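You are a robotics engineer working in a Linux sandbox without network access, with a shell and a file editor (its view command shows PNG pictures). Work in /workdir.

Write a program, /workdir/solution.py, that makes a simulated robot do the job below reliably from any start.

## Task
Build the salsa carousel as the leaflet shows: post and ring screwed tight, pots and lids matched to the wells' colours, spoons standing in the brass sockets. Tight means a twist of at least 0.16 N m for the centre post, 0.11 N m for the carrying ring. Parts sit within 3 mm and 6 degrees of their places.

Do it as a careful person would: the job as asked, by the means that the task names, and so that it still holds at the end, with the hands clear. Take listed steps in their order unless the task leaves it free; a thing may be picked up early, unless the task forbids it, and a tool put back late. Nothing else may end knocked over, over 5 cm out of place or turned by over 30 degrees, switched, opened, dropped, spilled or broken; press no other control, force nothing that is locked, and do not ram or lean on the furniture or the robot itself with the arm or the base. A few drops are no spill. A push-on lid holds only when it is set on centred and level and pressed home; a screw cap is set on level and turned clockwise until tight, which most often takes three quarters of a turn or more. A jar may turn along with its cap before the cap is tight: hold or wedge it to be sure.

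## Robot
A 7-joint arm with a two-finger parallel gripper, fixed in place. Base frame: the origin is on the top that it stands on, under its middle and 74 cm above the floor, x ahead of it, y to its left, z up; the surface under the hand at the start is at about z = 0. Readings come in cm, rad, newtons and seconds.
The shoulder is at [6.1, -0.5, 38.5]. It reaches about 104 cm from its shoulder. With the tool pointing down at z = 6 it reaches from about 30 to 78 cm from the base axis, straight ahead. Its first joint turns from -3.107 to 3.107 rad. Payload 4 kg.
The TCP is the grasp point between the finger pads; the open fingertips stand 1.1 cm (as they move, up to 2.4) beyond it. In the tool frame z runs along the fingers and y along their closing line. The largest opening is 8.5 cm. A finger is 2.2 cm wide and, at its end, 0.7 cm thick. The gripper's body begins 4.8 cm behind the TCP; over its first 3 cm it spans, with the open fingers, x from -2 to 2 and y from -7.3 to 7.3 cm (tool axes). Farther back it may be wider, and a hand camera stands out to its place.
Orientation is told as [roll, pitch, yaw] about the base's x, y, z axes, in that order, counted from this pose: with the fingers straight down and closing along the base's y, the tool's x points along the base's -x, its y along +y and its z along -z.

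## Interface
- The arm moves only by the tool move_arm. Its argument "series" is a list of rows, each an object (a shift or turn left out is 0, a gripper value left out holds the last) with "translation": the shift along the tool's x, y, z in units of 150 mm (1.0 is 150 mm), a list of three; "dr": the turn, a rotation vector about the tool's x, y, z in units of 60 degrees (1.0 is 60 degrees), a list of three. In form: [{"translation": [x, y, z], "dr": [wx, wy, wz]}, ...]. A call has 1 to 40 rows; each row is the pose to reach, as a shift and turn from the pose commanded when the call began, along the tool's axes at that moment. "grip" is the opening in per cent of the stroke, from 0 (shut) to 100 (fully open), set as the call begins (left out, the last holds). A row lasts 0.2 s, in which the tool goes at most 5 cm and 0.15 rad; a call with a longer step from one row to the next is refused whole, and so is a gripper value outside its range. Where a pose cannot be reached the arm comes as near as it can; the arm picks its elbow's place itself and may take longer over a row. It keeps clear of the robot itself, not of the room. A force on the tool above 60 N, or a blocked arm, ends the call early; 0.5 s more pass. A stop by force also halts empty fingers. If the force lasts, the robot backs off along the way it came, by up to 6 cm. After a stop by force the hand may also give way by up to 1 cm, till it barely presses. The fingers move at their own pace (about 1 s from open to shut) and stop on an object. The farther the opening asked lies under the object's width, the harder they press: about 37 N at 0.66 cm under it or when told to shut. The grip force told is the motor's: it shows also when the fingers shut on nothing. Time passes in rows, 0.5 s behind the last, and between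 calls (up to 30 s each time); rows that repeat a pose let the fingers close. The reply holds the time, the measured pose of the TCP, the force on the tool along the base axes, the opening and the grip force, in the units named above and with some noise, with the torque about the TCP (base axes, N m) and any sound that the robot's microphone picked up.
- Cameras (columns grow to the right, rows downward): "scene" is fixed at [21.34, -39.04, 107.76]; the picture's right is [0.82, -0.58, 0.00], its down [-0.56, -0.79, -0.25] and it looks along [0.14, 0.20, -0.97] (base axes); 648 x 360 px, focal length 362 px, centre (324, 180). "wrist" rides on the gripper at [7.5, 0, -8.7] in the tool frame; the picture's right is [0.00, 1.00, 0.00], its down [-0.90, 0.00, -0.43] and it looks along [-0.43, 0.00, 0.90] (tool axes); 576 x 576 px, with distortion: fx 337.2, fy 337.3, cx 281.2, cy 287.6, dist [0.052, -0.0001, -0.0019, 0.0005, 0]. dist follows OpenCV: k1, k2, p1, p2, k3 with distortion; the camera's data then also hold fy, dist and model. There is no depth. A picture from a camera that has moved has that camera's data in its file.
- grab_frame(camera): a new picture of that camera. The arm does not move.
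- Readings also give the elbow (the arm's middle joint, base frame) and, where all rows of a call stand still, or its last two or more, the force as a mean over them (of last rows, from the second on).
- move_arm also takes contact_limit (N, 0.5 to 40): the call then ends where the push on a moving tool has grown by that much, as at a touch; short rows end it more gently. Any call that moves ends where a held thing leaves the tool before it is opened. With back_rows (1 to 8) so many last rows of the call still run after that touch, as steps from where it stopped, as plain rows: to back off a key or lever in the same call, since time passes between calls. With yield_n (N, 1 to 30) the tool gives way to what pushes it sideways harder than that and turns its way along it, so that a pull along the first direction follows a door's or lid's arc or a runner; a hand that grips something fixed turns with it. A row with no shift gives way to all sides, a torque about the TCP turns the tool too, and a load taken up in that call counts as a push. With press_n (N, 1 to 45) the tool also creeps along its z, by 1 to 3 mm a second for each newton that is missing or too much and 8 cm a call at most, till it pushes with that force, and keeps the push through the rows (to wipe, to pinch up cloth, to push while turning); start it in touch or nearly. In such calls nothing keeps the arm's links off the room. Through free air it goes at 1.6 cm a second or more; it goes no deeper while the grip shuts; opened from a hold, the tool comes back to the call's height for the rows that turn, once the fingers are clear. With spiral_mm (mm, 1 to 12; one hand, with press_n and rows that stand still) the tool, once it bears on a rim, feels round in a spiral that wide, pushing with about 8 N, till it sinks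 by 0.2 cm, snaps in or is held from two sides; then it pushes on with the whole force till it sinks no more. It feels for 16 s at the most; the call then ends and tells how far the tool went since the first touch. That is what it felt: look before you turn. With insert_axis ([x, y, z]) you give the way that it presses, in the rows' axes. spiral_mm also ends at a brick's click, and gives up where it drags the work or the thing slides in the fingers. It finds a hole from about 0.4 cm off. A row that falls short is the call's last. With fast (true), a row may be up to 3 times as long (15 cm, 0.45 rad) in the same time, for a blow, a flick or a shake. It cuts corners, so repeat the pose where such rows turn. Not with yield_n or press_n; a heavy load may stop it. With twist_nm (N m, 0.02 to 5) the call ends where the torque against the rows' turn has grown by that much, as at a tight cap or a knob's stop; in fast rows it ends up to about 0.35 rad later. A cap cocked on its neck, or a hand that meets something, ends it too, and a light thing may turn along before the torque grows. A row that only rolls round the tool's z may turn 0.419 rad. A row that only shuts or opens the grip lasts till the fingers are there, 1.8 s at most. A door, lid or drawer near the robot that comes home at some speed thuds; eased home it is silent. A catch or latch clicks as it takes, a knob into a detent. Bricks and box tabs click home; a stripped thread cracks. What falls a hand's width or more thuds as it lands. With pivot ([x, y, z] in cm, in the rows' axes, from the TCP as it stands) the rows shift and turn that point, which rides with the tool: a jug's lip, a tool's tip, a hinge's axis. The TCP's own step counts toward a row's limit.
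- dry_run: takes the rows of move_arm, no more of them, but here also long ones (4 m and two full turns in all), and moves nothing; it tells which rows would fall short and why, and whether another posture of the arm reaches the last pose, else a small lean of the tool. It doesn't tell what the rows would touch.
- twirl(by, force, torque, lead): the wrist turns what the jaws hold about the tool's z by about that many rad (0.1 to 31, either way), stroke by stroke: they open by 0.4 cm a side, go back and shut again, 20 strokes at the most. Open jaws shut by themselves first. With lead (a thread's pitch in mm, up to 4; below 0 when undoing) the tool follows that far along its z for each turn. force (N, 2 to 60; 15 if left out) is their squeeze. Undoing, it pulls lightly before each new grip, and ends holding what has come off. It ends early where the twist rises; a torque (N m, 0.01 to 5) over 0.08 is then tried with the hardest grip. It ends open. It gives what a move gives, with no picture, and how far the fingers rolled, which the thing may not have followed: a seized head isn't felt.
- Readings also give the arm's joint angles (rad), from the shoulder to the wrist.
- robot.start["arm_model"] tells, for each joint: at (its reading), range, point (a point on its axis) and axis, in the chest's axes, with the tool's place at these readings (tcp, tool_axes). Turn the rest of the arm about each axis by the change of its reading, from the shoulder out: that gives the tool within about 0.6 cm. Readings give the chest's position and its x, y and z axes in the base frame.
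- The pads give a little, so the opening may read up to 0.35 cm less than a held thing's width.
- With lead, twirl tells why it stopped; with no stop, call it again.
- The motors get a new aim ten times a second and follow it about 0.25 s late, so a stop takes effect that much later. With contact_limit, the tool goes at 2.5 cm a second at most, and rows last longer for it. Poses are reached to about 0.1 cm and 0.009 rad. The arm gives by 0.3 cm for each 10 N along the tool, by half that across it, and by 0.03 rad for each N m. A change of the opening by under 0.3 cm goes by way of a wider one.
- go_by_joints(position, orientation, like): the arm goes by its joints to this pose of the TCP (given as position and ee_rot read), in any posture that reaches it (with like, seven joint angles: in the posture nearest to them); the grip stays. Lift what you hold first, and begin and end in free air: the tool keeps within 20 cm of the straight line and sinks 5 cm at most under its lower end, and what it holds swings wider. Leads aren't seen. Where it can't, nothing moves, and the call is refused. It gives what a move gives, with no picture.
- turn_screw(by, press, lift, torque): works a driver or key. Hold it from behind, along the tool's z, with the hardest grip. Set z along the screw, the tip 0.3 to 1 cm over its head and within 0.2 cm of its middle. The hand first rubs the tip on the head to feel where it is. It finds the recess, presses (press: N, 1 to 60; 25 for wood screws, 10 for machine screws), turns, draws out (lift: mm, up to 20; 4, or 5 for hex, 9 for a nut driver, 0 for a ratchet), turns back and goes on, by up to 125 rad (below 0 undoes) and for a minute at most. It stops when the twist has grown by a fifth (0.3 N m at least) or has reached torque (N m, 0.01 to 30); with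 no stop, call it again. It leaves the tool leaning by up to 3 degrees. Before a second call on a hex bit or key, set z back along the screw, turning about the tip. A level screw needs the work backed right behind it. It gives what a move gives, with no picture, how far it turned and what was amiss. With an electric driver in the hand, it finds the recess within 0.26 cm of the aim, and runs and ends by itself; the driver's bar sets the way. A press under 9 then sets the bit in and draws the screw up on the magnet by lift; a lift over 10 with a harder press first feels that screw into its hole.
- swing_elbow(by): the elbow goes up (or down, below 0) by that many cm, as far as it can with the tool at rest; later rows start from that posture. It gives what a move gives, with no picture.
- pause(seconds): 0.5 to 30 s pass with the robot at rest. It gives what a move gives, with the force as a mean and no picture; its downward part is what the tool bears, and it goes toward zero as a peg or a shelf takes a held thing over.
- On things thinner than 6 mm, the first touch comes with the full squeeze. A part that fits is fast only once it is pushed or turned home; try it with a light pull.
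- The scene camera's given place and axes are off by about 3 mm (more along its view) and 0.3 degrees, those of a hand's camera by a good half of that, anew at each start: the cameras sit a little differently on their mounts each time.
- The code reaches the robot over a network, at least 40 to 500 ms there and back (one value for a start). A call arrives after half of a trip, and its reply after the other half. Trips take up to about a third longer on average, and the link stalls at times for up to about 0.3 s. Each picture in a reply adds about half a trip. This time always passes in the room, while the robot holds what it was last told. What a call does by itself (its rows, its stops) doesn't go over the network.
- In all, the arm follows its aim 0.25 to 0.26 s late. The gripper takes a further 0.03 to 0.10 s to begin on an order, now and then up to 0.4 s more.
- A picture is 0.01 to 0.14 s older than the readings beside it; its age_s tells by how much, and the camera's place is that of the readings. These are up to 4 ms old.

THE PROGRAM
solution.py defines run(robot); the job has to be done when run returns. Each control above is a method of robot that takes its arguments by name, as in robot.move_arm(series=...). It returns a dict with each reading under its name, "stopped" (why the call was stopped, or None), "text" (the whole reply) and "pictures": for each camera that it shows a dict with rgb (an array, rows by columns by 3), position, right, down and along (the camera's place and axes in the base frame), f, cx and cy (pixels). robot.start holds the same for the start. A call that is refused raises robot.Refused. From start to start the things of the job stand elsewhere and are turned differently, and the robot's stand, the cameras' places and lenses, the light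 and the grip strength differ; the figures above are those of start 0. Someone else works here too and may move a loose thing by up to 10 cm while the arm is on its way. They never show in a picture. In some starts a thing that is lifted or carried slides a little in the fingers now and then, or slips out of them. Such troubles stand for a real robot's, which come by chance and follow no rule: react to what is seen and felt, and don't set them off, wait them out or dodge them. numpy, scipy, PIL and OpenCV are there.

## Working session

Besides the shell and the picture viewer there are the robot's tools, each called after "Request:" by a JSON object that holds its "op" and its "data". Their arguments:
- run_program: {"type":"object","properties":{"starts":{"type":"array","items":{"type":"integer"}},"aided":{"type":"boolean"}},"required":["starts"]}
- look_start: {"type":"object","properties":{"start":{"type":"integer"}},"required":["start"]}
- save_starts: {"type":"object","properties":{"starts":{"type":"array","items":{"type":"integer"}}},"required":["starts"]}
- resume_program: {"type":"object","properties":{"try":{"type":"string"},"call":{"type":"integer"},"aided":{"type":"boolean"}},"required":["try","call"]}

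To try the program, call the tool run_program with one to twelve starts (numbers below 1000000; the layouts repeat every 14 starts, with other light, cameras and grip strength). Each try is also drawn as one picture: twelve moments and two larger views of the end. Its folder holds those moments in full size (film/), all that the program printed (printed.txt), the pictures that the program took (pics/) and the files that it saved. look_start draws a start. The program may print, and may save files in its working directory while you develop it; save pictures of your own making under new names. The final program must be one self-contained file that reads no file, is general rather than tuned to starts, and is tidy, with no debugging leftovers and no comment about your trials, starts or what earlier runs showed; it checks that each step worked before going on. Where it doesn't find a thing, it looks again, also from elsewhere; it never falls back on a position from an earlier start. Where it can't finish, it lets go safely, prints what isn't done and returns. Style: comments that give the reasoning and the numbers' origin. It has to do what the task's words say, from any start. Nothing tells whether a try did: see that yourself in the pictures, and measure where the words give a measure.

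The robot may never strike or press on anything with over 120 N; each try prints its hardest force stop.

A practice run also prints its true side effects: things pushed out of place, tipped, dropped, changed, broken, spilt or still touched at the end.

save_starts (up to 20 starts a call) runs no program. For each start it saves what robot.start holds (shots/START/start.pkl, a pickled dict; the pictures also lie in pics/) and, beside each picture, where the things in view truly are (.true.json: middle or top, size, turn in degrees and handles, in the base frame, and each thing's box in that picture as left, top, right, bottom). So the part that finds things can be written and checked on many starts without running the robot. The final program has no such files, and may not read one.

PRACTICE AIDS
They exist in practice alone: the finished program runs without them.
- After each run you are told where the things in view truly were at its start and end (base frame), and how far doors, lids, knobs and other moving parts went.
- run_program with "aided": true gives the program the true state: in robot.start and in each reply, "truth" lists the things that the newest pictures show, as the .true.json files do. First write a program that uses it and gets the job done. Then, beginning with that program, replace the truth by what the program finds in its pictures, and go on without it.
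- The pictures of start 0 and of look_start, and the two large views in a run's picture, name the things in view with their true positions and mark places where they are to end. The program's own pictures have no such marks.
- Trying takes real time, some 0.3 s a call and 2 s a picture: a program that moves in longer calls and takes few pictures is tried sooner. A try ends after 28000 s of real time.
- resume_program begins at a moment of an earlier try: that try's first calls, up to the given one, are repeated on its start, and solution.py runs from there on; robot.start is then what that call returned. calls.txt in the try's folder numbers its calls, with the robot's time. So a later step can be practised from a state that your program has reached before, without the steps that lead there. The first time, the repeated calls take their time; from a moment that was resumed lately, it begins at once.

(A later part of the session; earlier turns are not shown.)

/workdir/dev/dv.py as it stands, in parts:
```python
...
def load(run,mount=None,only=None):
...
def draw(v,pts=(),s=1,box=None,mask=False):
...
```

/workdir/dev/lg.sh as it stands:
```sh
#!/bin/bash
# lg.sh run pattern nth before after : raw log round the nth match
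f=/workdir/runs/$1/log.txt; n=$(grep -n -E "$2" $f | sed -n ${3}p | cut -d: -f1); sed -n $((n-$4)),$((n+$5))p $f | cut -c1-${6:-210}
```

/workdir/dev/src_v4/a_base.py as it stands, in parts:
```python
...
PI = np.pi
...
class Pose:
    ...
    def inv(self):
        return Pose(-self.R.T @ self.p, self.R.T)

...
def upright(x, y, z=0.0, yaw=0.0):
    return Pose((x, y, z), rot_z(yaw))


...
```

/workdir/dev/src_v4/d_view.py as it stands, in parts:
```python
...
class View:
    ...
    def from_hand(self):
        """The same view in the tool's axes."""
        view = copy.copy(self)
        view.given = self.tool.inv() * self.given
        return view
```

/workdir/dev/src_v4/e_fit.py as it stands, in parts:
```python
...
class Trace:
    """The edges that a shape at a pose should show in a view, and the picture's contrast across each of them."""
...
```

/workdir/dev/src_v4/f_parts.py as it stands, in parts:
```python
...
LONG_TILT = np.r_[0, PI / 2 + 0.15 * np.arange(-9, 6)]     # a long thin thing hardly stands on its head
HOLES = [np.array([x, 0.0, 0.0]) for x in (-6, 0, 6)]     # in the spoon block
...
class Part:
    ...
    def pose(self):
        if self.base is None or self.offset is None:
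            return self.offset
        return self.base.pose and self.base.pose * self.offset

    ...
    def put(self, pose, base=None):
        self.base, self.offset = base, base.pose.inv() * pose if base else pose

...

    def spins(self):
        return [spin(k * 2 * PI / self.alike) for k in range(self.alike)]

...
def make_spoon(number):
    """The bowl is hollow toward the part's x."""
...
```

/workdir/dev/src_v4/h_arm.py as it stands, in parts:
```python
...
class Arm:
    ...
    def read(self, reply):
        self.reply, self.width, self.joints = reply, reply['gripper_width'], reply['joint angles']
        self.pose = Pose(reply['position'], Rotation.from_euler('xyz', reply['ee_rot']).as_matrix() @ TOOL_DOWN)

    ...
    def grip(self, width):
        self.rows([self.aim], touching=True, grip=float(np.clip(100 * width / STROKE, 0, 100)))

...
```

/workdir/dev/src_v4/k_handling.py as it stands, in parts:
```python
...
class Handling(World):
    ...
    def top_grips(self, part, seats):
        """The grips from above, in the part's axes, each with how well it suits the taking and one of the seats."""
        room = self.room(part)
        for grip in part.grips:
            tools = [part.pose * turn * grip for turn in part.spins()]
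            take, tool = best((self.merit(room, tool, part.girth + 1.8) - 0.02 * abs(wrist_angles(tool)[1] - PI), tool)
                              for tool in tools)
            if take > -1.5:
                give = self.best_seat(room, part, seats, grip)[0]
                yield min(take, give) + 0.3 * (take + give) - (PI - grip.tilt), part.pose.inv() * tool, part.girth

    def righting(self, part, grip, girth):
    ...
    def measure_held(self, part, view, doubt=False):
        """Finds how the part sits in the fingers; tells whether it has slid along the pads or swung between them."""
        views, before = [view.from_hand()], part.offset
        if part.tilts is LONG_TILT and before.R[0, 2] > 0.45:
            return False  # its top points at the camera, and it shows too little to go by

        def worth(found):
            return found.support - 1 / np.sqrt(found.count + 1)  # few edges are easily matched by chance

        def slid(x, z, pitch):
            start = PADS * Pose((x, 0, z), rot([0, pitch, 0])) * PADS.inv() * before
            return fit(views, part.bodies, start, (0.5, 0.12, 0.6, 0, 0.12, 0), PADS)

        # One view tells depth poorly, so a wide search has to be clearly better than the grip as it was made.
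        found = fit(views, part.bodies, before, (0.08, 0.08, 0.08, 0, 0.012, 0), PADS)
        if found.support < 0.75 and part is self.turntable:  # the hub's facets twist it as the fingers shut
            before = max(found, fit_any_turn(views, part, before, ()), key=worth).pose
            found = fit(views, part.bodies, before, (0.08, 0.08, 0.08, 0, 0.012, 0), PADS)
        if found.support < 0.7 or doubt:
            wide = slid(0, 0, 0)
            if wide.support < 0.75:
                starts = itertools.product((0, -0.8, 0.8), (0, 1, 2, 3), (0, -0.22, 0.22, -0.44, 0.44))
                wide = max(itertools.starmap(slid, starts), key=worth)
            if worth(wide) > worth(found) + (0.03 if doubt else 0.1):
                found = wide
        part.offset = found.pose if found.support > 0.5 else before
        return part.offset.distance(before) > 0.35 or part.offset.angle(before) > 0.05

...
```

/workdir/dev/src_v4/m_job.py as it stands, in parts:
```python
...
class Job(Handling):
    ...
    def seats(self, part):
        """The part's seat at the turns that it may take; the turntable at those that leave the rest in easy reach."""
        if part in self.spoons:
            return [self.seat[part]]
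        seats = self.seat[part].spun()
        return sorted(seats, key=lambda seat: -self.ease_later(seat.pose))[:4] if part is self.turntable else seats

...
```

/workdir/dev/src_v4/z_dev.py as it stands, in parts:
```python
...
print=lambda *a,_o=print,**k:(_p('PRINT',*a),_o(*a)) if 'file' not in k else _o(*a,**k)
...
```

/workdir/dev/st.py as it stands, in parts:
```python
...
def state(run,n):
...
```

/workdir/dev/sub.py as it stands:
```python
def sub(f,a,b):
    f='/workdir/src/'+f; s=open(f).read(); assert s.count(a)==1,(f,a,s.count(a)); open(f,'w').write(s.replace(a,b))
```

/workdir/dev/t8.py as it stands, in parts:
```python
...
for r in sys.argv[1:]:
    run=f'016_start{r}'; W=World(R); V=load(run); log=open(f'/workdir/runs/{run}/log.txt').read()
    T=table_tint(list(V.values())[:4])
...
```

```bash
cd /workdir; ls runs | grep -E '^(018|021)' | tr '\n' ' '; echo; grep -h "measure_held spoon" runs/018_*/log.txt runs/021_*/log.txt | cut -c1-175 | sed 's/measure_held spoon//' | awk '{print}' | head -90
```

```text
018_start14 018_start15 018_start16 018_start18 018_start19 018_start20 018_start22 018_start23 018_start24 018_start25 018_start26 018_start27 021_start56 021_start57 021_start58 021_start60 021_start61 021_start62 021_start64 021_start65 021_start66 021_start67 021_start68 021_start69 
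   1 False 0.85/45  [39.75,0.59,9.64] err [0.03,-0.0,0.04] yaw 0.5 tilt 0.2/0 hand [-0.09,-0.01,10.9][-0.003,-0.0,-1.0] 
   2 False 0.89/78  [28.79,-5.78,9.56] err [-0.03,0.26,-0.14] yaw 0.4 tilt 0.6/1 BIG hand [2.84,0.0,10.57][-0.256,0.0,-0.967] 
   3 False 0.96/46  [39.45,-12.17,9.66] err [0.0,0.04,-0.04] yaw -0.1 tilt 0.6/0 hand [-0.08,0.0,10.85][0.011,-0.0,-1.0] 
   1 False 0.96/45  [25.32,31.02,9.68] err [-0.06,-0.05,-0.02] yaw -0.6 tilt 0.4/0 hand [-0.07,0.0,10.76][0.001,-0.0,-1.0] 
   2 False 0.92/47  [26.18,18.28,9.67] err [0.01,0.08,-0.03] yaw -0.7 tilt 0.3/0 hand [0.07,-0.03,10.87][-0.0,0.0,-1.0] 
   3 False 0.77/76  [36.81,25.17,9.81] err [-0.06,-0.1,0.01] yaw 0.5 tilt 0.3/1 hand [2.66,-0.07,10.62][-0.24,0.0,-0.971] 
   1 False 0.81/71  [28.04,30.09,9.67] err [-0.03,-0.06,-0.03] yaw -0.8 tilt 0.6/1 hand [2.54,0.06,10.54][-0.239,-0.0,-0.971] 
   2 False 0.91/73  [27.99,17.41,9.49] err [0.01,-0.02,0.09] yaw 0.7 tilt 0.4/1 hand [2.61,-0.05,10.57][-0.24,0.0,-0.971] 
   3 False 0.83/45  [39.0,24.0,9.63] err [0.01,0.03,0.13] yaw 0.4 tilt 0.3/0 hand [-0.04,-0.05,11.06][0.003,-0.0,-1.0] 
   1 False 0.81/76  [28.2,33.59,9.68] err [-0.09,-0.01,-0.02] yaw -0.5 tilt 0.1/1 hand [2.67,0.04,10.54][-0.247,0.0,-0.969] 
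   2 False 0.94/46  [25.01,21.35,9.52] err [0.01,0.02,0.02] yaw 0.0 tilt 0.4/0 hand [0.05,-0.06,10.85][0.004,-0.0,-1.0] 
   3 False 0.91/44  [37.29,24.63,9.6] err [-0.0,-0.05,0.0] yaw -0.2 tilt 0.2/0 hand [-0.04,-0.07,10.88][0.004,0.0,-1.0] 
   1 False 0.72/17  [27.06,31.41,9.61] err [0.04,0.03,0.01] yaw -0.4 tilt 0.2/0 hand [-2.76,-0.03,10.56][0.248,-0.0,-0.969] 
   2 False 0.94/47  [23.87,18.94,9.7] err [0.01,0.03,0.0] yaw 0.3 tilt 0.4/0 hand [-0.14,0.01,10.95][0.007,-0.0,-1.0] 
   3 False 0.89/46  [36.07,22.33,9.75] err [-0.01,0.01,0.05] yaw 0.4 tilt 0.9/1 hand [-0.1,-0.06,10.82][0.009,-0.0,-1.0] 
   1 False 0.82/46  [28.68,30.66,9.75] err [0.06,0.04,0.45] yaw -0.1 tilt 0.3/0 hand [0.15,-0.04,10.87][-0.005,0.0,-1.0] 
   2 False 0.96/44  [25.39,18.14,9.81] err [-0.1,0.04,0.01] yaw -0.4 tilt 0.1/0 hand [-0.06,-0.07,10.95][0.003,0.0,-1.0] 
   3 False 0.82/44  [37.51,21.41,9.77] err [-0.02,0.01,0.07] yaw 0.2 tilt 0.2/0 hand [-0.03,-0.14,10.79][-0.004,-0.0,-1.0] 
   1 False 0.92/43  [27.42,30.8,9.72] err [-0.15,0.02,0.02] yaw -0.3 tilt 0.4/0 hand [-0.14,-0.02,10.95][0.003,-0.0,-1.0] 
   2 False 0.95/42  [23.9,18.78,9.56] err [-0.06,0.07,-0.04] yaw -0.0 tilt 0.4/0 hand [-0.12,-0.09,10.89][-0.001,0.0,-1.0] 
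   3 False 0.91/43  [36.38,21.5,9.8] err [-0.03,-0.09,0.0] yaw -0.3 tilt 0.1/0 hand [0.07,-0.1,10.87][-0.004,-0.0,-1.0] 
   1 False 0.83/69  [27.55,31.61,9.69] err [-0.09,-0.05,0.09] yaw 0.2 tilt 0.8/1 hand [2.53,0.03,10.51][-0.237,0.0,-0.971] 
   2 False 0.80/75  [24.1,19.47,9.62] err [-0.15,0.05,0.01] yaw 0.2 tilt 0.6/0 hand [2.64,-0.07,10.53][-0.231,0.0,-0.973] 
   3 False 0.98/46  [36.59,22.67,9.66] err [-0.01,-0.05,-0.04] yaw -0.1 tilt 0.2/0 hand [0.12,-0.04,11.02][-0.01,-0.0,-1.0] 
   1 False 0.96/48  [28.38,33.75,9.64] err [-0.02,-0.03,0.04] yaw -0.0 tilt 0.2/1 hand [0.06,0.08,10.92][-0.001,0.0,-1.0] 
   2 False 0.98/46  [28.4,20.77,9.75] err [-0.09,0.06,0.05] yaw -0.6 tilt 0.2/0 hand [-0.1,0.01,10.88][0.007,-0.0,-1.0] 
   3 False 0.90/49  [39.46,27.23,9.61] err [-0.04,-0.02,0.01] yaw -0.4 tilt 0.5/0 hand [0.13,0.02,10.93][-0.013,-0.0,-1.0] 
   1 False 0.93/47  [27.14,32.65,9.7] err [-0.01,0.02,0.0] yaw -0.2 tilt 0.7/0 hand [-0.05,0.03,10.96][0.004,0.0,-1.0] 
   2 False 0.96/46  [23.84,20.34,9.68] err [-0.04,0.09,0.08] yaw -0.7 tilt 0.6/0 hand [-0.04,0.02,10.87][0.008,0.0,-1.0] 
   3 False 0.79/48  [36.19,23.45,9.75] err [-0.0,0.2,0.05] yaw -0.3 tilt 0.5/0 hand [0.02,-0.01,10.86][-0.009,0.0,-1.0] 
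   1 False 0.87/47  [25.95,32.53,9.79] err [-0.06,-0.07,-0.01] yaw 0.1 tilt 0.1/0 hand [-0.08,0.03,10.89][0.001,0.0,-1.0] 
   2 False 0.80/19  [25.99,19.65,9.74] err [-0.09,-0.05,-0.06] yaw -0.6 tilt 0.2/0 hand [-2.73,-0.01,10.55][0.252,-0.0,-0.968] 
   3 False 0.90/48  [37.1,26.21,9.85] err [0.02,0.08,0.05] yaw 0.2 tilt 0.4/0 hand [0.01,-0.02,10.88][-0.004,0.0,-1.0] 
   1 False 0.87/46  [25.92,35.17,9.59] err [-0.1,-0.04,-0.01] yaw -0.1 tilt 0.2/0 hand [0.0,-0.01,10.87][0.001,0.0,-1.0] 
   2 False 0.85/47  [22.55,22.81,9.58] err [0.01,-0.06,-0.02] yaw -0.4 tilt 0.5/0 hand [0.02,-0.01,10.93][-0.009,0.0,-1.0] 
   3 False 0.94/46  [34.92,25.78,9.92] err [0.01,0.02,0.02] yaw 0.2 tilt 0.5/0 hand [-0.06,0.01,10.92][0.007,-0.0,-1.0] 
   1 True 0.36/13 0.82/11  [29.64,-1.8,9.28] err [-0.09,0.07,-0.13] yaw -0.2 tilt 2.8/3 hand [-3.51,0.06,10.83][0.299,0.0,-0.954] 
   1 True 0.40/10 1.00/8 0.17/69 (62 fits)  [31.66,1.21,11.83] err [0.75,1.8,0.56] yaw -0.5 tilt 28.8/1 BIG hand [-7.07,0.04,7.31][0.725,-0.0,-0.689] 
   1 False   [29.31,-2.57,9.38] err [0.71,1.81,-0.42] yaw -0.7 tilt 0.2/29 BIG hand [-7.07,0.04,7.31][0.725,-0.0,-0.689] 
   1 False   [29.54,-2.52,9.74] err [0.75,1.77,-0.36] yaw -0.3 tilt 0.2/29 BIG hand [-7.07,0.04,7.31][0.725,-0.0,-0.689] 
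   1 False   [72.76,-12.21,6.0] err [-0.75,-2.4,-0.1] yaw -0.6 tilt 0.1/32 BIG hand [-7.07,0.04,7.31][0.725,-0.0,-0.689] 
   1 False   [72.66,-12.13,6.0] err [-0.64,-2.01,0.3] yaw -1.1 tilt 0.2/28 BIG hand [-7.07,0.04,7.31][0.725,-0.0,-0.689] 
   1 False 0.82/46  [66.51,-16.08,3.71] err [-0.08,-0.21,0.01] yaw -90.2 tilt 89.9/90 hand [4.73,-0.03,4.97][-0.887,-0.0,-0.461] 
   1 False 0.73/48  [36.34,-13.29,9.63] err [0.05,0.01,0.33] yaw -164.6 tilt 0.1/0 hand [4.7,0.0,5.02][-0.887,-0.0,-0.461] 
   1 False 0.80/14  [29.54,-2.55,9.7] err [-0.01,-0.11,0.1] yaw -0.8 tilt 0.9/1 hand [-2.81,-0.05,10.48][0.257,0.0,-0.966] 
   2 True 0.16/45 0.82/33  [34.68,-13.69,9.26] err [-0.02,-0.03,0.2] yaw -0.1 tilt 8.6/8 hand [-1.61,0.03,11.41][0.141,0.0,-0.99] 
   2 False 0.96/33  [36.38,-13.51,9.77] err [0.04,-0.09,0.17] yaw -0.4 tilt 0.4/1 hand [-1.56,0.03,11.42][0.137,0.0,-0.991] 
   3 False 0.83/46  [42.16,-1.99,9.54] err [-0.03,0.01,0.04] yaw -0.3 tilt 0.1/0 hand [-0.01,-0.05,10.92][-0.0,-0.0,-1.0] 
   1 False 0.89/70  [25.9,31.23,9.71] err [-0.01,-0.06,0.01] yaw -0.7 tilt 0.1/1 hand [2.63,0.03,10.56][-0.247,-0.0,-0.969] 
   2 False 0.87/74  [25.83,18.48,9.69] err [-0.03,0.08,-0.01] yaw -0.2 tilt 0.4/0 hand [2.7,-0.07,10.55][-0.246,-0.0,-0.969] 
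   2 True 0.68/74 0.76/68  [26.39,18.15,9.99] err [0.03,-0.03,-0.13] yaw 0.0 tilt 4.6/2 hand [3.18,-0.1,10.0][-0.321,-0.0,-0.947] 
   2 False 0.91/45  [25.49,18.84,9.64] err [-0.01,0.01,0.14] yaw 0.1 tilt 0.3/0 hand [-0.06,-0.04,10.94][0.005,-0.0,-1.0] 
   3 False 0.74/50  [54.18,33.21,3.59] err [-0.06,-0.08,-0.05] yaw 87.1 tilt 89.4/90 hand [4.68,-0.07,5.14][-0.886,-0.0,-0.464] 
   3 False 0.88/49  [36.86,24.39,9.73] err [0.01,0.06,0.13] yaw 6.0 tilt 0.5/0 hand [4.64,-0.06,5.11][-0.88,-0.0,-0.475] 
   3 False 0.89/43  [36.83,24.59,9.69] err [-0.04,0.02,-0.01] yaw -0.5 tilt 0.8/1 hand [-0.19,-0.02,10.86][0.012,0.0,-1.0] 
   1 False 0.92/70  [29.45,30.95,9.7] err [-0.02,0.0,-0.01] yaw -0.7 tilt 0.6/1 hand [2.53,0.05,10.52][-0.239,-0.0,-0.971] 
   2 False 0.87/70  [26.55,18.58,9.73] err [-0.09,0.05,-0.07] yaw 0.8 tilt 0.7/0 hand [2.52,-0.06,10.56][-0.24,-0.0,-0.971] 
   3 True 0.53/15 0.86/16  [38.7,22.14,9.23] err [-0.01,-0.23,-0.47] yaw -0.7 tilt 0.7/0 hand [-3.0,-0.03,11.12][0.235,-0.0,-0.972] 
   3 True 0.72/14 0.79/17  [38.81,22.12,9.07] err [-0.12,-0.47,-1.03] yaw -0.8 tilt 1.0/1 BIG hand [-3.2,-0.12,11.54][0.217,-0.0,-0.976] 
   3 False 0.86/16  [38.88,21.92,9.49] err [-0.2,-0.41,-1.11] yaw -0.8 tilt 0.9/1 BIG hand [-3.12,-0.16,11.57][0.207,-0.0,-0.978] 
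   3 True 0.69/17 0.80/24  [39.5,22.2,9.52] err [-0.16,0.06,-1.19] yaw -0.8 tilt 3.8/2 hand [-2.54,-0.12,11.75][0.141,-0.0,-0.99] 
   3 True 0.59/21 0.84/17  [38.58,22.46,10.23] err [-0.32,0.08,-0.68] yaw -0.1 tilt 4.3/5 BIG hand [-2.87,-0.08,11.15][0.216,-0.0,-0.976] 
   3 False   [40.72,24.22,3.62] err [-0.1,-0.08,0.23] yaw 88.2 tilt 89.9/77 hand [-4.63,0.02,5.1][0.886,-0.0,-0.464] 
   3 False   [59.4,39.55,6.13] err [0.21,-0.33,-0.17] yaw 1.7 tilt 0.3/31 BIG hand [-4.63,0.02,5.1][0.886,-0.0,-0.464] 
   3 False   [59.32,39.56,6.23] err [0.24,-0.42,-0.17] yaw 0.2 tilt 0.2/38 BIG hand [-4.63,0.02,5.1][0.886,-0.0,-0.464] 
   3 False 0.71/48  [62.72,22.67,3.75] err [0.05,-0.1,0.08] yaw -90.7 tilt 89.6/90 hand [4.0,0.01,5.78][-0.799,0.0,-0.602] 
   3 False 0.77/48  [38.79,22.72,9.69] err [0.0,-0.02,0.19] yaw -149.5 tilt 0.4/1 hand [3.87,-0.01,5.8][-0.794,0.0,-0.607] 
   3 False 0.92/71  [38.77,22.42,9.76] err [-0.04,-0.12,0.06] yaw 0.5 tilt 0.6/0 hand [2.49,-0.06,10.58][-0.238,-0.0,-0.971] 
   1 False 0.72/49  [28.24,33.64,9.67] err [-0.13,-0.06,0.36] yaw -0.6 tilt 0.7/2 hand [0.2,0.01,10.89][-0.015,0.0,-1.0] 
   2 False 0.75/50  [24.79,21.35,9.64] err [-0.14,0.1,0.44] yaw -0.3 tilt 0.6/2 hand [0.19,0.03,10.92][-0.01,0.0,-1.0] 
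   3 False 0.80/50  [37.39,24.8,9.75] err [0.06,0.12,0.45] yaw 0.0 tilt 0.9/1 hand [0.21,0.03,10.83][-0.012,0.0,-1.0] 
   1 True 0.65/76 0.76/73  [27.98,31.04,9.65] err [-0.28,-0.11,0.53] yaw -0.8 tilt 5.1/5 BIG hand [3.28,-0.01,10.29][-0.334,0.0,-0.943] 
   1 True 0.74/73 0.84/81  [27.57,30.83,9.11] err [-0.37,-0.05,0.11] yaw -0.8 tilt 2.7/0 BIG hand [3.63,-0.02,10.72][-0.377,0.0,-0.926] 
   2 True 0.65/48 0.95/63  [24.98,17.78,9.74] err [0.12,-0.07,0.33] yaw 0.5 tilt 3.9/5 hand [1.24,-0.0,10.8][-0.075,-0.0,-0.997] 
   3 False 0.98/44  [36.54,21.86,9.69] err [-0.06,-0.06,-0.01] yaw -0.1 tilt 0.1/0 hand [-0.13,-0.02,10.92][0.004,-0.0,-1.0] 
   1 False 0.98/43  [27.6,32.01,9.67] err [-0.02,0.02,-0.04] yaw -0.3 tilt 0.8/0 hand [-0.11,0.09,10.87][0.006,0.0,-1.0] 
   2 False 0.90/76  [24.04,19.9,9.62] err [-0.04,0.07,0.02] yaw 0.6 tilt 0.4/0 hand [2.68,0.01,10.54][-0.245,-0.0,-0.97] 
   3 False 0.88/46  [36.48,22.91,9.65] err [-0.01,0.0,-0.05] yaw 0.1 tilt 0.1/0 hand [-0.05,0.02,10.92][0.004,-0.0,-1.0] 
   1 False 0.90/47  [30.27,34.62,9.7] err [0.06,-0.02,0.0] yaw 0.1 tilt 0.5/0 hand [0.12,0.07,10.96][-0.007,-0.0,-1.0] 
   2 True 0.27/45 0.67/9 0.21/70 (62 fits)  [47.75,35.12,4.63] err [-0.46,-0.52,0.46] yaw -153.8 tilt 98.2/107 BIG hand [3.72,0.02,0.18][-0.894,0.0,0.449] 
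   2 False 0.89/45  [49.92,33.8,3.66] err [0.61,-0.54,0.05] yaw -119.4 tilt 90.2/90 BIG hand [3.31,0.01,6.44][-0.699,0.0,-0.715] 
   2 False 0.79/47  [39.13,25.37,9.59] err [-0.07,0.07,0.79] yaw -5.3 tilt 0.0/0 hand [3.33,0.05,6.48][-0.699,0.0,-0.715] 
   2 False 0.79/75  [26.84,22.32,9.5] err [0.14,-0.1,-0.1] yaw -0.9 tilt 0.2/1 hand [2.8,0.08,10.56][-0.25,-0.0,-0.968] 
   3 False   [39.7,26.03,8.02] err [1.57,-0.68,0.1] yaw 122.2 tilt 90.1/90 BIG hand [-8.6,3.76,3.22][0.913,-0.383,-0.142] 
   3 True 0.45/46 0.84/43  [52.15,23.49,3.73] err [-0.13,0.08,0.46] yaw 109.7 tilt 86.5/90 hand [3.9,0.07,5.51][-0.765,0.0,-0.643] 
   3 False 0.72/41  [39.09,25.46,9.97] err [0.41,-0.55,0.47] yaw -175.4 tilt 0.2/3 BIG hand [3.83,0.01,5.52][-0.762,0.0,-0.648] 
   3 True 0.74/41 0.85/44  [38.93,27.57,9.47] err [0.11,-0.17,0.27] yaw -174.8 tilt 1.4/0 hand [3.69,0.06,5.87][-0.774,0.0,-0.633] 
   3 False 0.75/72  [39.28,27.46,9.65] err [-0.02,-0.12,-0.05] yaw 0.4 tilt 0.2/0 hand [2.58,-0.03,10.57][-0.248,0.0,-0.969] 
   1 False   [43.16,35.24,3.77] err [2.67,1.03,-0.14] yaw -89.7 tilt 90.2/90 BIG hand [-4.56,0.02,1.47][0.987,-0.0,0.16] 
   1 False 0.84/32  [40.97,38.6,3.64] err [0.23,-0.12,-0.02] yaw -65.5 tilt 89.7/90 hand [3.32,0.01,4.41][-0.882,-0.0,-0.471] 
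```

```bash
cd /workdir; cat dev/t14.py; grep -n -B3 "measure_held spoon 3 True 0.53" runs/021_start58/log.txt | cut -c1-200; grep -n -B2 "measure_held spoon . False 0.72/17\|measure_held spoon . False 0.80/19" runs/018_*/log.txt | cut -c1-200;  grep -n -B2 "measure_held spoon 1 True 0.36" runs/021_start56/log.txt | cut -c1-200
```

```text
from dv import *
# crop views round a point: run, first view number, count, x y z, half size
def crops(run,n0,count,p,h=60,s=2.5):
    V=load(run,only=lambda n:int(n.split('_')[0])>=n0); ims=[]
    for v in list(V.values())[:count]:
        c=np.clip(v.project(np.array(p,float)).astype(int),h,576-h)
        ims.append(draw(v,[],s,(c[0]-h,c[1]-h,c[0]+h,c[1]+h)))
    return np.hstack(ims)
if __name__=='__main__':
    rows=[crops(*eval(a)) for a in sys.argv[1:]]
    w=max(r.shape[1] for r in rows)
    cv2.imwrite('/tmp/a.png',np.vstack([np.pad(r,((0,0),(0,w-r.shape[1]),(0,0))) for r in rows]))
778-  c 573 move_ 1  [59.43,39.54,17.04] [0.0,0.25,-3.0] F [0.6,0.0,-0.2] T -0.02 w 0.79 j [0.4,-0.2,0.8,-0.4] t 994.2  
779-  c 574 move_ 11  [38.76,22.26,20.72] [0.0,0.25,-1.79] F [0.3,-0.2,0.4] T 0.0 w 0.79 j [-0.4,-0.1,0.4,0.9] t 997.0  
780-  c 575 look
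781:  measure_held spoon 3 True 0.53/15 0.86/16  [38.7,22.14,9.23] err [-0.01,-0.23,-0.47] yaw -0.7 tilt 0.7/0 hand [-3.0,-0.03,11.12][0.235,-0.0,-0.972] 
runs/018_start19/log.txt-581-  c 440 move_ 15  [27.0,31.51,20.5] [-0.0,0.25,0.27] F [-0.2,0.1,0.5] T 0.02 w 0.79 j [-0.6,0.3,1.0,2.2] t 716.7  
runs/018_start19/log.txt-582-  c 441 look
runs/018_start19/log.txt:583:  measure_held spoon 1 False 0.72/17  [27.06,31.41,9.61] err [0.04,0.03,0.01] yaw -0.4 tilt 0.2/0 hand [-2.76,-0.03,10.56][0.248,-0.0,-0.969] 
--
runs/018_start26/log.txt-612-  c 454 move_ 17  [26.03,19.67,20.64] [0.0,0.25,2.61] F [-0.7,-0.6,0.7] T 0.0 w 0.79 j [0.3,0.3,0.5,-1.8] t 715.9  
runs/018_start26/log.txt-613-  c 455 look
runs/018_start26/log.txt:614:  measure_held spoon 2 False 0.80/19  [25.99,19.65,9.74] err [-0.09,-0.05,-0.06] yaw -0.6 tilt 0.2/0 hand [-2.73,-0.01,10.55][0.252,-0.0,-0.968] 
763-  c 566 move_ 1  [29.4,-2.4,20.63] [-0.0,0.25,1.1] F [-1.0,-0.2,0.9] T 0.03 w 0.8 j [0.7,-0.0,0.6,-2.1] t 1138.3  
764-  c 567 look
765:  measure_held spoon 1 True 0.36/13 0.82/11  [29.64,-1.8,9.28] err [-0.09,0.07,-0.13] yaw -0.2 tilt 2.8/3 hand [-3.51,0.06,10.83][0.299,0.0,-0.954] 
```

```bash
cd /workdir/dev; cat > t20.py <<'E'
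from st import *
sp=make_spoon(1); ims=[]
for run,n,pitch in (('021_start58',575,None),('018_start19',441,None),('021_start56',567,None)):
    V=load(run,only=lambda k:int(k.split('_')[0])==n); v=list(V.values())[0]
    h=v.from_hand()
    g=[g for g in sp.grips if g.inv().p[0]<-2][0].inv()
    tr=Trace(h,sp.bodies,g,(),3)
    c=np.clip(tr.uv.mean(0).astype(int),70,506)
    print(len(tr.uv),tr.weight.sum(),c)
    box=(c[0]-70,c[1]-70,c[0]+70,c[1]+70)
    ims.append(np.vstack([draw(v,[],3,box),draw(v,[(tr.uv,(0,0,255))],3,box,True)]))
cv2.imwrite('/tmp/a.png',np.hstack(ims))
E
OMP_NUM_THREADS=1 python t20.py
```

```text
27 17.57342622457032 [279 315]
29 18.385183184168437 [280 316]
27 17.54465582338406 [282 315]
```

View /tmp/a.png

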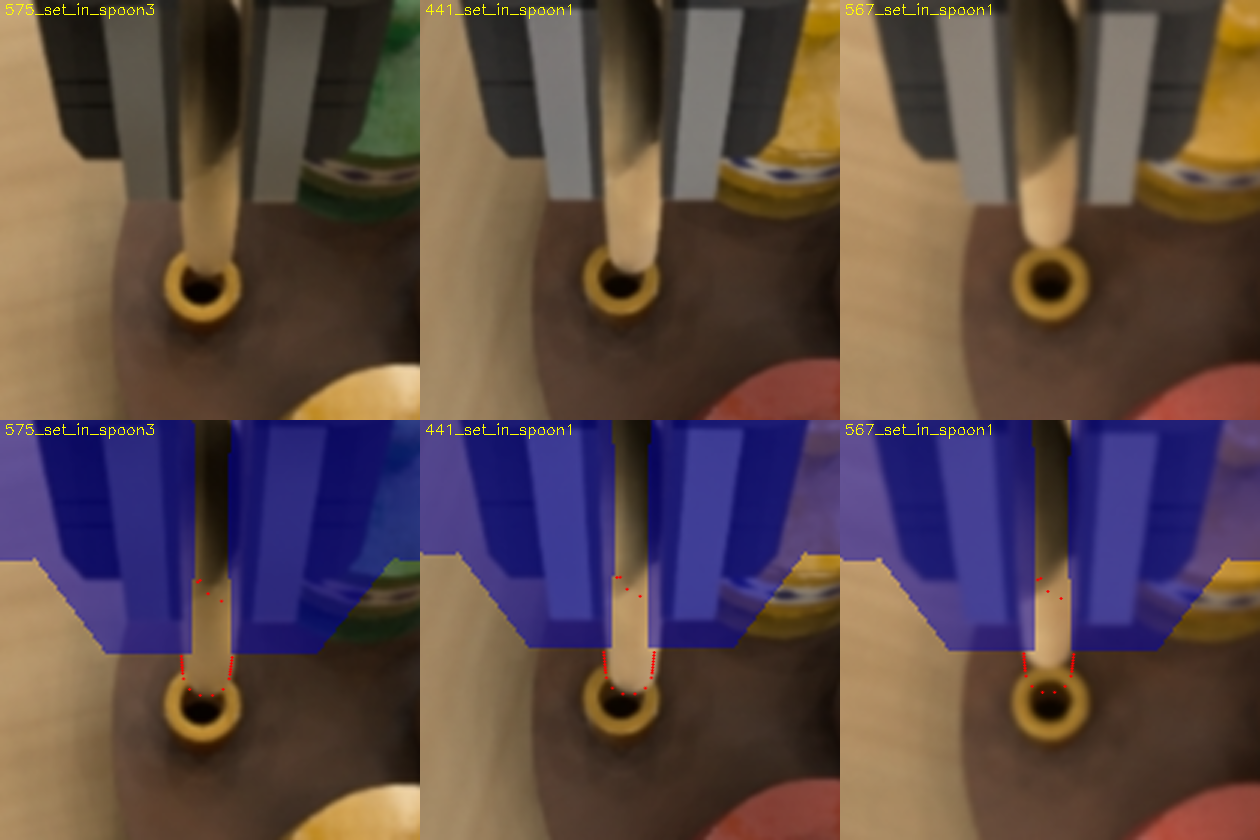

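```bash
cd /workdir/dev; cat > t21.py <<'E'
from st import *
import re
for run in sys.argv[1:]:
    L=open(f'/workdir/runs/{run}/log.txt').read().split('\n'); ns={}
    for i,l in enumerate(L):
        if l.startswith('TAKE spoon 1') and not ns:
            ns[1]=int(next(m for m in L[i:] if m.startswith('  c')).split()[1])
    if not ns: continue
    job,V=state(run,ns[1]+6)
    for p in list(job.seat)[:10]:
        if p is not job.turntable: p.put(job.seat[p].pose,job.seat[p].base)
    out=[]
    for s,h in zip(job.spoons,HOLES): s.base,s.offset=job.block,upright(*h[:2],0.6,PI/2)
    for s in job.spoons:
        row=[]
        for turn in (PI/2,-PI/2):
            s.offset=upright(*s.offset.p,turn)
            d={}
            for w,g,_ in job.top_grips(s,job.seats(s)):
                k=int(np.round(g.inv().p[0]/2.7)); d[k]=max(d.get(k,-99),w)
            row.append('/'.join('%.1f'%d.get(k,-99) for k in (-1,0,1)))
        out.append(' '.join(row)); s.put(job.seat[s].pose,job.turntable)
    print(run,' | '.join(out),flush=True)
E
export OMP_NUM_THREADS=1; (python t21.py 018_start14 018_start15 018_start16 018_start18 018_start19 018_start20 021_start56 > o0.txt 2>&1 &  python t21.py 018_start22 018_start23 018_start24 018_start25 018_start26 018_start27 021_start58 > o1.txt 2>&1; wait); cat o0.txt o1.txt
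```

```text
018_start14 1.2/1.8/-99.0 1.9/2.4/-99.0 | -13.3/-8.1/0.7 0.7/-8.1/-13.4 | 2.1/2.4/1.8 1.5/2.1/1.8
018_start15 2.1/2.4/2.1 2.0/2.3/2.0 | 2.1/2.2/2.0 2.0/2.2/2.1 | 1.3/1.3/1.2 1.5/1.4/1.1
018_start16 2.1/2.4/2.1 2.0/2.3/2.0 | 2.1/2.3/2.0 1.9/2.3/2.1 | 1.2/1.5/1.3 1.5/1.7/1.0
018_start18 2.1/2.4/2.1 2.0/2.2/2.0 | 2.1/2.3/2.0 1.9/2.3/2.1 | 1.0/1.6/1.3 1.5/1.7/0.9
018_start19 2.1/2.4/2.1 1.7/1.9/1.7 | 1.9/1.7/-99.0 1.6/1.7/-99.0 | 1.0/1.2/-99.0 1.5/1.6/-99.0
018_start20 2.1/2.4/2.1 2.0/2.2/2.0 | 1.6/1.8/1.6 1.6/1.8/1.6 | 1.0/1.3/0.6 1.8/1.7/0.6
021_start56 1.5/-5.7/-99.0 -18.5/-5.7/-99.0 | 1.8/2.4/2.6 0.7/0.3/0.0 | 1.6/1.8/1.6 1.8/2.0/1.8
018_start22 2.1/2.4/2.1 2.0/2.3/2.0 | 1.8/1.7/1.8 1.7/1.7/1.9 | 1.7/1.6/1.3 1.8/1.7/1.5
018_start23 2.2/2.4/2.8 2.3/2.3/2.3 | 1.6/1.5/1.5 1.5/1.5/1.5 | 1.0/1.6/1.3 1.5/1.7/0.8
018_start24 2.1/2.4/2.1 2.0/2.3/2.0 | 2.1/2.3/2.0 2.1/2.3/2.0 | 1.2/1.6/1.3 1.4/1.7/1.1
018_start25 2.1/2.4/2.1 2.0/2.2/2.0 | 1.6/1.5/1.3 1.4/1.5/1.1 | 1.0/1.1/-0.2 1.5/1.6/-0.3
018_start26 2.1/2.4/2.1 2.0/2.3/2.0 | 2.1/2.3/2.0 2.0/2.3/2.0 | 0.8/1.3/1.0 1.1/1.4/0.7
018_start27 2.1/2.4/2.8 2.4/2.0/1.8 | 1.7/2.0/1.7 1.7/2.0/1.6 | 0.9/1.2/-99.0 1.5/1.7/-99.0
021_start58 2.2/2.4/2.8 2.3/2.2/2.3 | 2.1/1.9/2.0 1.9/1.9/2.1 | 1.0/1.5/1.3 1.5/1.7/0.9
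```

```bash
cd /workdir/dev; python - <<'E'
import sys; sys.path.insert(0,'/workdir/dev')
from sub import sub
sub('f_parts.py',"""    def spins(self):""","""    def end_on(self, offset):
        \"\"\"Whether, so held, a long part points its top at the camera and shows too little to be measured.\"\"\"
        return self.tilts is LONG_TILT and offset.R[0, 2] > 0.17

    def spins(self):""")
sub('k_handling.py',"""        if part.tilts is LONG_TILT and before.R[0, 2] > 0.45:
            return False  # its top points at the camera, and it shows too little to go by
""","""        if part.end_on(before):
            return False
""")
sub('k_handling.py',"""                yield min(take, give) + 0.3 * (take + give) - (PI - grip.tilt), part.pose.inv() * tool, part.girth
""","""                worth = min(take, give) + 0.3 * (take + give) - (PI - grip.tilt) - 0.8 * part.end_on(grip.inv())
                yield worth, part.pose.inv() * tool, part.girth
""")
E
for r in 57 67; do grep -n "PRINT" ../runs/021_start$r/log.txt; done; ./lg.sh 021_start57 "PRINT spoon.*not in its seat" 1 52 30 200 | grep -v "move_ .*grip"
```

```text
1:PRINT plan C
585:PRINT spoon 2: it slipped out of the fingers
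666:PRINT spoon 2: it is not in its seat
750:PRINT spoon 3: it slipped out of the fingers
853:PRINT done []
857:PRINT calls 615 pics 106 real 2481 cpu 346
1:PRINT plan C
570:PRINT spoon 1: it slipped out of the fingers
756:PRINT spoon 3: it slipped out of the fingers
858:PRINT spoon 3: it is not in its seat
927:PRINT done []
931:PRINT calls 668 pics 118 real 2633 cpu 429
  c 452 move_ 2  [48.71,34.04,14.25] [0.0,-0.25,3.05] F [-0.5,0.2,-0.3] T 0.0 w 2.61 j [0.5,-0.6,1.3,-0.3] t 755.8  
  c 453 move_ 2 {'contact_limit': 4} [47.76,34.1,10.83] [0.0,-0.25,3.05] F [-0.3,-0.1,-0.3] T 0.0 w 2.61 j [0.5,-0.6,1.2,-0.3] t 757.8  
  c 454 look
  confirm spoon 2  0.79/102 0.81/102 0.64/102 (9 fits)  [47.69,34.15,0.0] err [-0.11,-0.05,0.0] yaw -0.7 tilt 0.0/0  
  c 455 move_ 1  [47.73,34.16,10.9] [0.0,-0.25,3.03] F [-0.4,0.8,0.3] T -0.02 w 2.61 j [0.5,-0.6,1.2,-0.3] t 759.3  
LIFT spoon 2
  c 457 move_ 5  [47.68,34.16,14.12] [0.0,-0.25,3.02] F [0.8,0.1,0.2] T 0.0 w 0.79 j [0.5,-0.6,1.2,-0.3] t 762.2  
SET_IN spoon 2
  c 458 move_ 2  [47.71,34.11,16.89] [0.0,-0.25,3.02] F [0.2,0.2,0.4] T 0.03 w 0.79 j [0.5,-0.6,1.3,-0.3] t 763.4  
  c 459 move_ 15  [25.87,18.48,20.56] [0.0,-0.25,2.61] F [-0.7,0.9,-0.3] T 0.01 w 0.79 j [0.7,-0.6,0.8,-0.4] t 767.1  
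  c 460 look
  measure_held spoon 2 False 0.87/74  [25.83,18.48,9.69] err [-0.03,0.08,-0.01] yaw -0.2 tilt 0.4/0 hand [2.7,-0.07,10.55][-0.246,-0.0,-0.969] 
  confirm turntable  0.90/432  [29.55,24.88,2.8] err [-0.05,-0.02,0.03] yaw -0.2 tilt 0.0/0  
  c 461 move_ 2 {'contact_limit': 5} [25.85,18.46,18.03] [0.0,-0.25,2.61] F [0.0,0.3,-0.3] T -0.01 w 0.79 j [0.6,-0.7,0.7,-0.3] t 769.2  
  c 462 move_ 1  [25.86,18.47,18.06] [0.0,-0.25,2.62] F [-0.3,-0.1,0.5] T -0.02 w 0.79 j [0.6,-0.7,0.7,-0.3] t 770.1  
  c 463 move_ 1  [25.74,18.45,18.13] [-0.0,-0.25,2.62] F [0.9,0.8,-1.1] T -0.01 w 0.79 j [0.6,-0.7,0.7,-0.3] t 770.9  
  c 464 move_ 10 {'contact_limit': 5} [25.82,18.43,17.43] [-0.0,-0.24,2.61] F [0.7,0.9,2.8] T 0.0 w 0.79 j [0.6,-0.8,0.7,-0.3] t 772.5 STOP row 4: the force on the tool changed by as much as was asked
  c 465 move_ 2 {'press_n': 8, 'spiral_mm': 3, 'insert_axis': [0.2449229257482429, 0.0005823031054340265, 0.9695423772925114]} [25.9,18.38,16.98] [-0.0,-0.25,2.64] F [-0.6,-0.1,7.9] T 0.03 w 0.79 j [0
  c 466 move_ 7 {'contact_limit': 5} [25.96,18.42,17.01] [0.0,-0.25,2.62] F [-0.2,-0.3,2.4] T 0.0 w 0.79 j [0.6,-0.7,0.7,-0.3] t 790.9 STOP row 3: the force on the tool changed by as much as was asked
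  c 467 move_ 2 {'press_n': 8, 'spiral_mm': 3, 'insert_axis': [0.25030957884256927, 0.0029044931957863396, 0.9681614941005097]} [25.5,18.38,14.43] [-0.02,-0.25,2.62] F [-0.2,-0.4,6.2] T 0.0 w 0.78 j [
  c 468 move_ 1 {'contact_limit': 5} [25.5,18.38,14.42] [-0.02,-0.25,2.62] F [0.4,0.3,3.3] T -0.02 w 0.78 j [0.5,-0.9,0.6,-0.1] t 804.8  
  c 469 move_ 8  [25.52,18.4,20.48] [-0.02,-0.25,2.62] F [0.1,-0.3,0.7] T 0.02 w 0.78 j [0.6,-0.6,0.8,-0.4] t 807.1  
  c 470 move_ 1  [25.85,18.41,20.44] [0.0,-0.25,2.62] F [-0.8,0.1,0.3] T -0.03 w 0.78 j [0.6,-0.6,0.8,-0.4] t 807.9  
  c 471 look
  measure_held spoon 2 True 0.68/74 0.76/68  [26.39,18.15,9.99] err [0.03,-0.03,-0.13] yaw 0.0 tilt 4.6/2 hand [3.18,-0.1,10.0][-0.321,-0.0,-0.947] 
  confirm turntable  0.88/430  [29.56,24.91,2.8] err [-0.04,0.01,0.03] yaw 0.4 tilt 0.0/0  
  c 472 move_ 2 {'contact_limit': 5} [25.94,18.35,17.63] [0.0,-0.33,2.62] F [-0.5,-0.1,0.6] T -0.01 w 0.78 j [0.5,-0.7,0.8,-0.2] t 810.4  
  c 473 move_ 1  [26.01,18.26,17.66] [0.0,-0.33,2.62] F [0.8,-0.4,0.2] T 0.0 w 0.78 j [0.5,-0.7,0.8,-0.2] t 811.2  
  c 474 move_ 10 {'contact_limit': 5} [26.03,18.19,16.78] [0.0,-0.33,2.62] F [0.6,-0.3,3.0] T 0.02 w 0.81 j [0.5,-0.7,0.8,-0.2] t 812.9 STOP row 5: the force on the tool changed by as much as was aske
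  c 475 move_ 2 {'press_n': 8, 'spiral_mm': 3, 'insert_axis': [0.3210643399529968, -0.0005674401735473006, 0.9470572145452438]} [26.12,18.08,16.51] [-0.0,-0.32,2.64] F [0.4,-1.0,7.7] T 0.0 w 0.75 j [0
  c 476 move_ 7 {'contact_limit': 5} [26.14,18.09,16.47] [-0.0,-0.32,2.64] F [0.5,0.0,0.2] T 0.0 w 0.75 j [0.5,-0.7,0.7,-0.2] t 831.1 STOP row 3: the force on the tool changed by as much as was asked;
  c 477 move_ 2 {'press_n': 8, 'spiral_mm': 3, 'insert_axis': [0.319308785857001, 0.00473823388937529, 0.9476388808054139]} [26.0,18.16,14.27] [-0.01,-0.32,2.61] F [0.2,0.9,7.0] T 0.01 w 0.75 j [0.4,-
  c 478 move_ 1 {'contact_limit': 5} [26.0,18.16,14.32] [-0.01,-0.32,2.62] F [0.8,2.3,1.4] T -0.03 w 0.75 j [0.4,-0.8,0.7,-0.1] t 850.4 STOP row 1: the force on the tool changed by as much as was aske
LET_GO spoon 2
  c 480 move_ 3  [27.61,17.2,19.92] [-0.0,-0.33,2.62] F [0.8,-0.1,-0.2] T 0.01 w 1.82 j [0.5,-0.6,0.9,-0.3] t 852.7  
VERIFY spoon 2
  c 481 look
  confirm turntable  0.87/463  [29.55,24.93,2.8] err [-0.05,0.03,0.03] yaw 0.2 tilt 0.0/0  
  seated spoon 2 False 0.53/85 0.90/73 0.90/73 (9 fits) misfit 1.54 off [0.35,-0.13,0.14] [25.42,18.79,4.2] err [0.02,0.29,0.0] yaw -5.8 tilt 0.0/4 BIG  
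  c 482 move_ 1  [27.74,17.17,21.0] [-0.0,-0.33,2.62] F [-1.1,-0.7,0.4] T -0.02 w 1.82 j [0.5,-0.6,0.9,-0.3] t 854.4  
  c 483 move_ 9  [25.34,19.22,23.93] [0.0,0.0,1.77] F [-0.1,0.2,0.3] T -0.02 w 1.82 j [0.7,-0.2,0.7,-1.9] t 857.3  
  c 484 look
  c 485 move_ 13  [24.98,18.72,23.85] [0.0,0.0,-3.11] F [0.8,0.2,-0.1] T 0.01 w 1.82 j [0.4,-0.1,0.7,-0.6] t 861.0  
  c 486 look
  c 487 move_ 15  [25.46,18.36,23.87] [0.0,-0.0,-1.51] F [-0.5,0.4,0.0] T 0.0 w 1.82 j [0.1,-0.0,0.7,0.9] t 865.0  
  c 488 look
  c 489 move_ 13  [25.83,18.73,23.86] [-0.0,0.0,-0.11] F [0.1,-0.8,-0.4] T -0.03 w 1.82 j [-0.1,0.0,0.7,2.2] t 868.9  
  c 490 look
  confirm turntable  0.86/1482  [29.58,24.92,2.8] err [-0.02,0.02,0.03] yaw 0.1 tilt 0.0/0  
  seated spoon 2 False 0.40/226 0.50/238 0.47/250 (10 fits) misfit 21.63 off [0.29,0.14,0.0] [25.46,18.77,4.2] err [0.06,0.27,0.0] yaw -5.9 tilt 0.0/4 BIG  
PRINT spoon 2: it is not in its seat
RECOVER 
  c 492 move_ 3  [25.96,18.82,29.98] [-0.0,0.0,-0.11] F [0.6,-0.4,-0.2] T 0.02 w 2.8 j [-0.1,0.0,0.9,2.3] t 873.8  
LOCATE spoon 2
  c 493 move_ 2  [22.94,19.11,28.86] [-0.0,0.0,-0.11] F [-0.1,-0.6,0.5] T 0.01 w 2.73 j [-0.2,0.0,0.9,2.2] t 874.9  
  c 494 move_ 2  [22.85,19.08,23.82] [0.0,0.0,-0.11] F [-0.8,0.2,0.2] T -0.03 w 2.73 j [-0.2,0.1,0.6,2.1] t 875.9  
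  c 495 look
  c 496 move_ 13  [25.35,21.37,23.85] [0.0,0.0,-1.52] F [0.4,0.1,0.7] T -0.03 w 2.73 j [0.0,-0.0,0.7,0.8] t 879.6  
  c 497 look
  c 498 move_ 15  [28.08,18.87,23.94] [-0.0,0.0,-3.12] F [-0.2,-0.7,0.5] T 0.04 w 2.73 j [0.5,-0.2,0.7,-0.5] t 883.7  
  c 499 look
  c 500 move_ 13  [25.95,16.22,23.89] [0.0,-0.0,1.77] F [-0.1,0.9,-0.7] T 0.02 w 2.81 j [0.7,-0.2,0.7,-1.8] t 887.4  
  c 501 look
  search spoon 2  0.76/260 0.77/259 0.76/258 (39 fits) worth 0.76 at [25.38,18.47,9.93] tilt 4    
  locate spoon 2    [25.41,18.83,4.33] err [-0.02,-0.02,0.12] yaw -0.1 tilt 3.8/4  
  TRUTH spoon 2 [([26.3, 31.6, 9.6], 0), ([25.4, 18.5, 9.6], 4), ([57.0, 37.5, 6.0], 0)]
  c 502 move_ 6  [25.41,30.29,22.02] [0.0,0.41,2.22] F [0.1,0.7,0.4] T -0.02 w 2.78 j [0.6,0.1,0.9,-2.1] t 919.9  
  c 503 move_ 1  [25.43,30.33,21.69] [0.0,0.4,2.21] F [-0.9,-0.2,0.3] T 0.02 w 2.78 j [0.6,0.1,0.9,-2.1] t 920.7  
  c 504 look
  confirm turntable  0.91/346  [29.56,24.91,2.8] err [-0.04,0.01,0.03] yaw 0.1 tilt 0.0/0  
TAKE spoon 2
  c 506 move_ 1  [25.42,30.32,21.94] [0.0,0.4,2.21] F [0.3,0.3,-0.3] T 0.03 w 2.56 j [0.6,0.1,0.9,-2.1] t 923.5  
  c 507 move_ 6  [25.29,17.57,22.16] [-0.06,-0.03,2.66] F [-0.3,-0.4,0.2] T -0.02 w 2.56 j [0.0,-0.1,0.5,-1.1] t 925.5  
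  c 508 look
  confirm spoon 2  0.88/54 0.90/54 0.58/55 (9 fits)  [25.44,18.8,4.33] err [0.01,-0.06,0.11] yaw -2.5 tilt 3.8/4  
  c 509 move_ 2  [25.4,17.87,18.62] [-0.06,-0.03,2.61] F [0.5,-0.1,-0.1] T -0.02 w 2.56 j [0.0,-0.1,0.4,-1.1] t 927.3  
  c 510 move_ 2 {'contact_limit': 4} [25.42,18.08,15.23] [-0.06,-0.03,2.61] F [0.3,-0.4,0.3] T 0.01 w 2.56 j [-0.0,-0.2,0.2,-1.1] t 929.4  
  c 511 look
  confirm spoon 2  0.82/76 0.82/76 0.58/71 (9 fits)  [25.45,18.82,4.33] err [0.02,-0.03,0.12] yaw -0.3 tilt 3.8/4  
```

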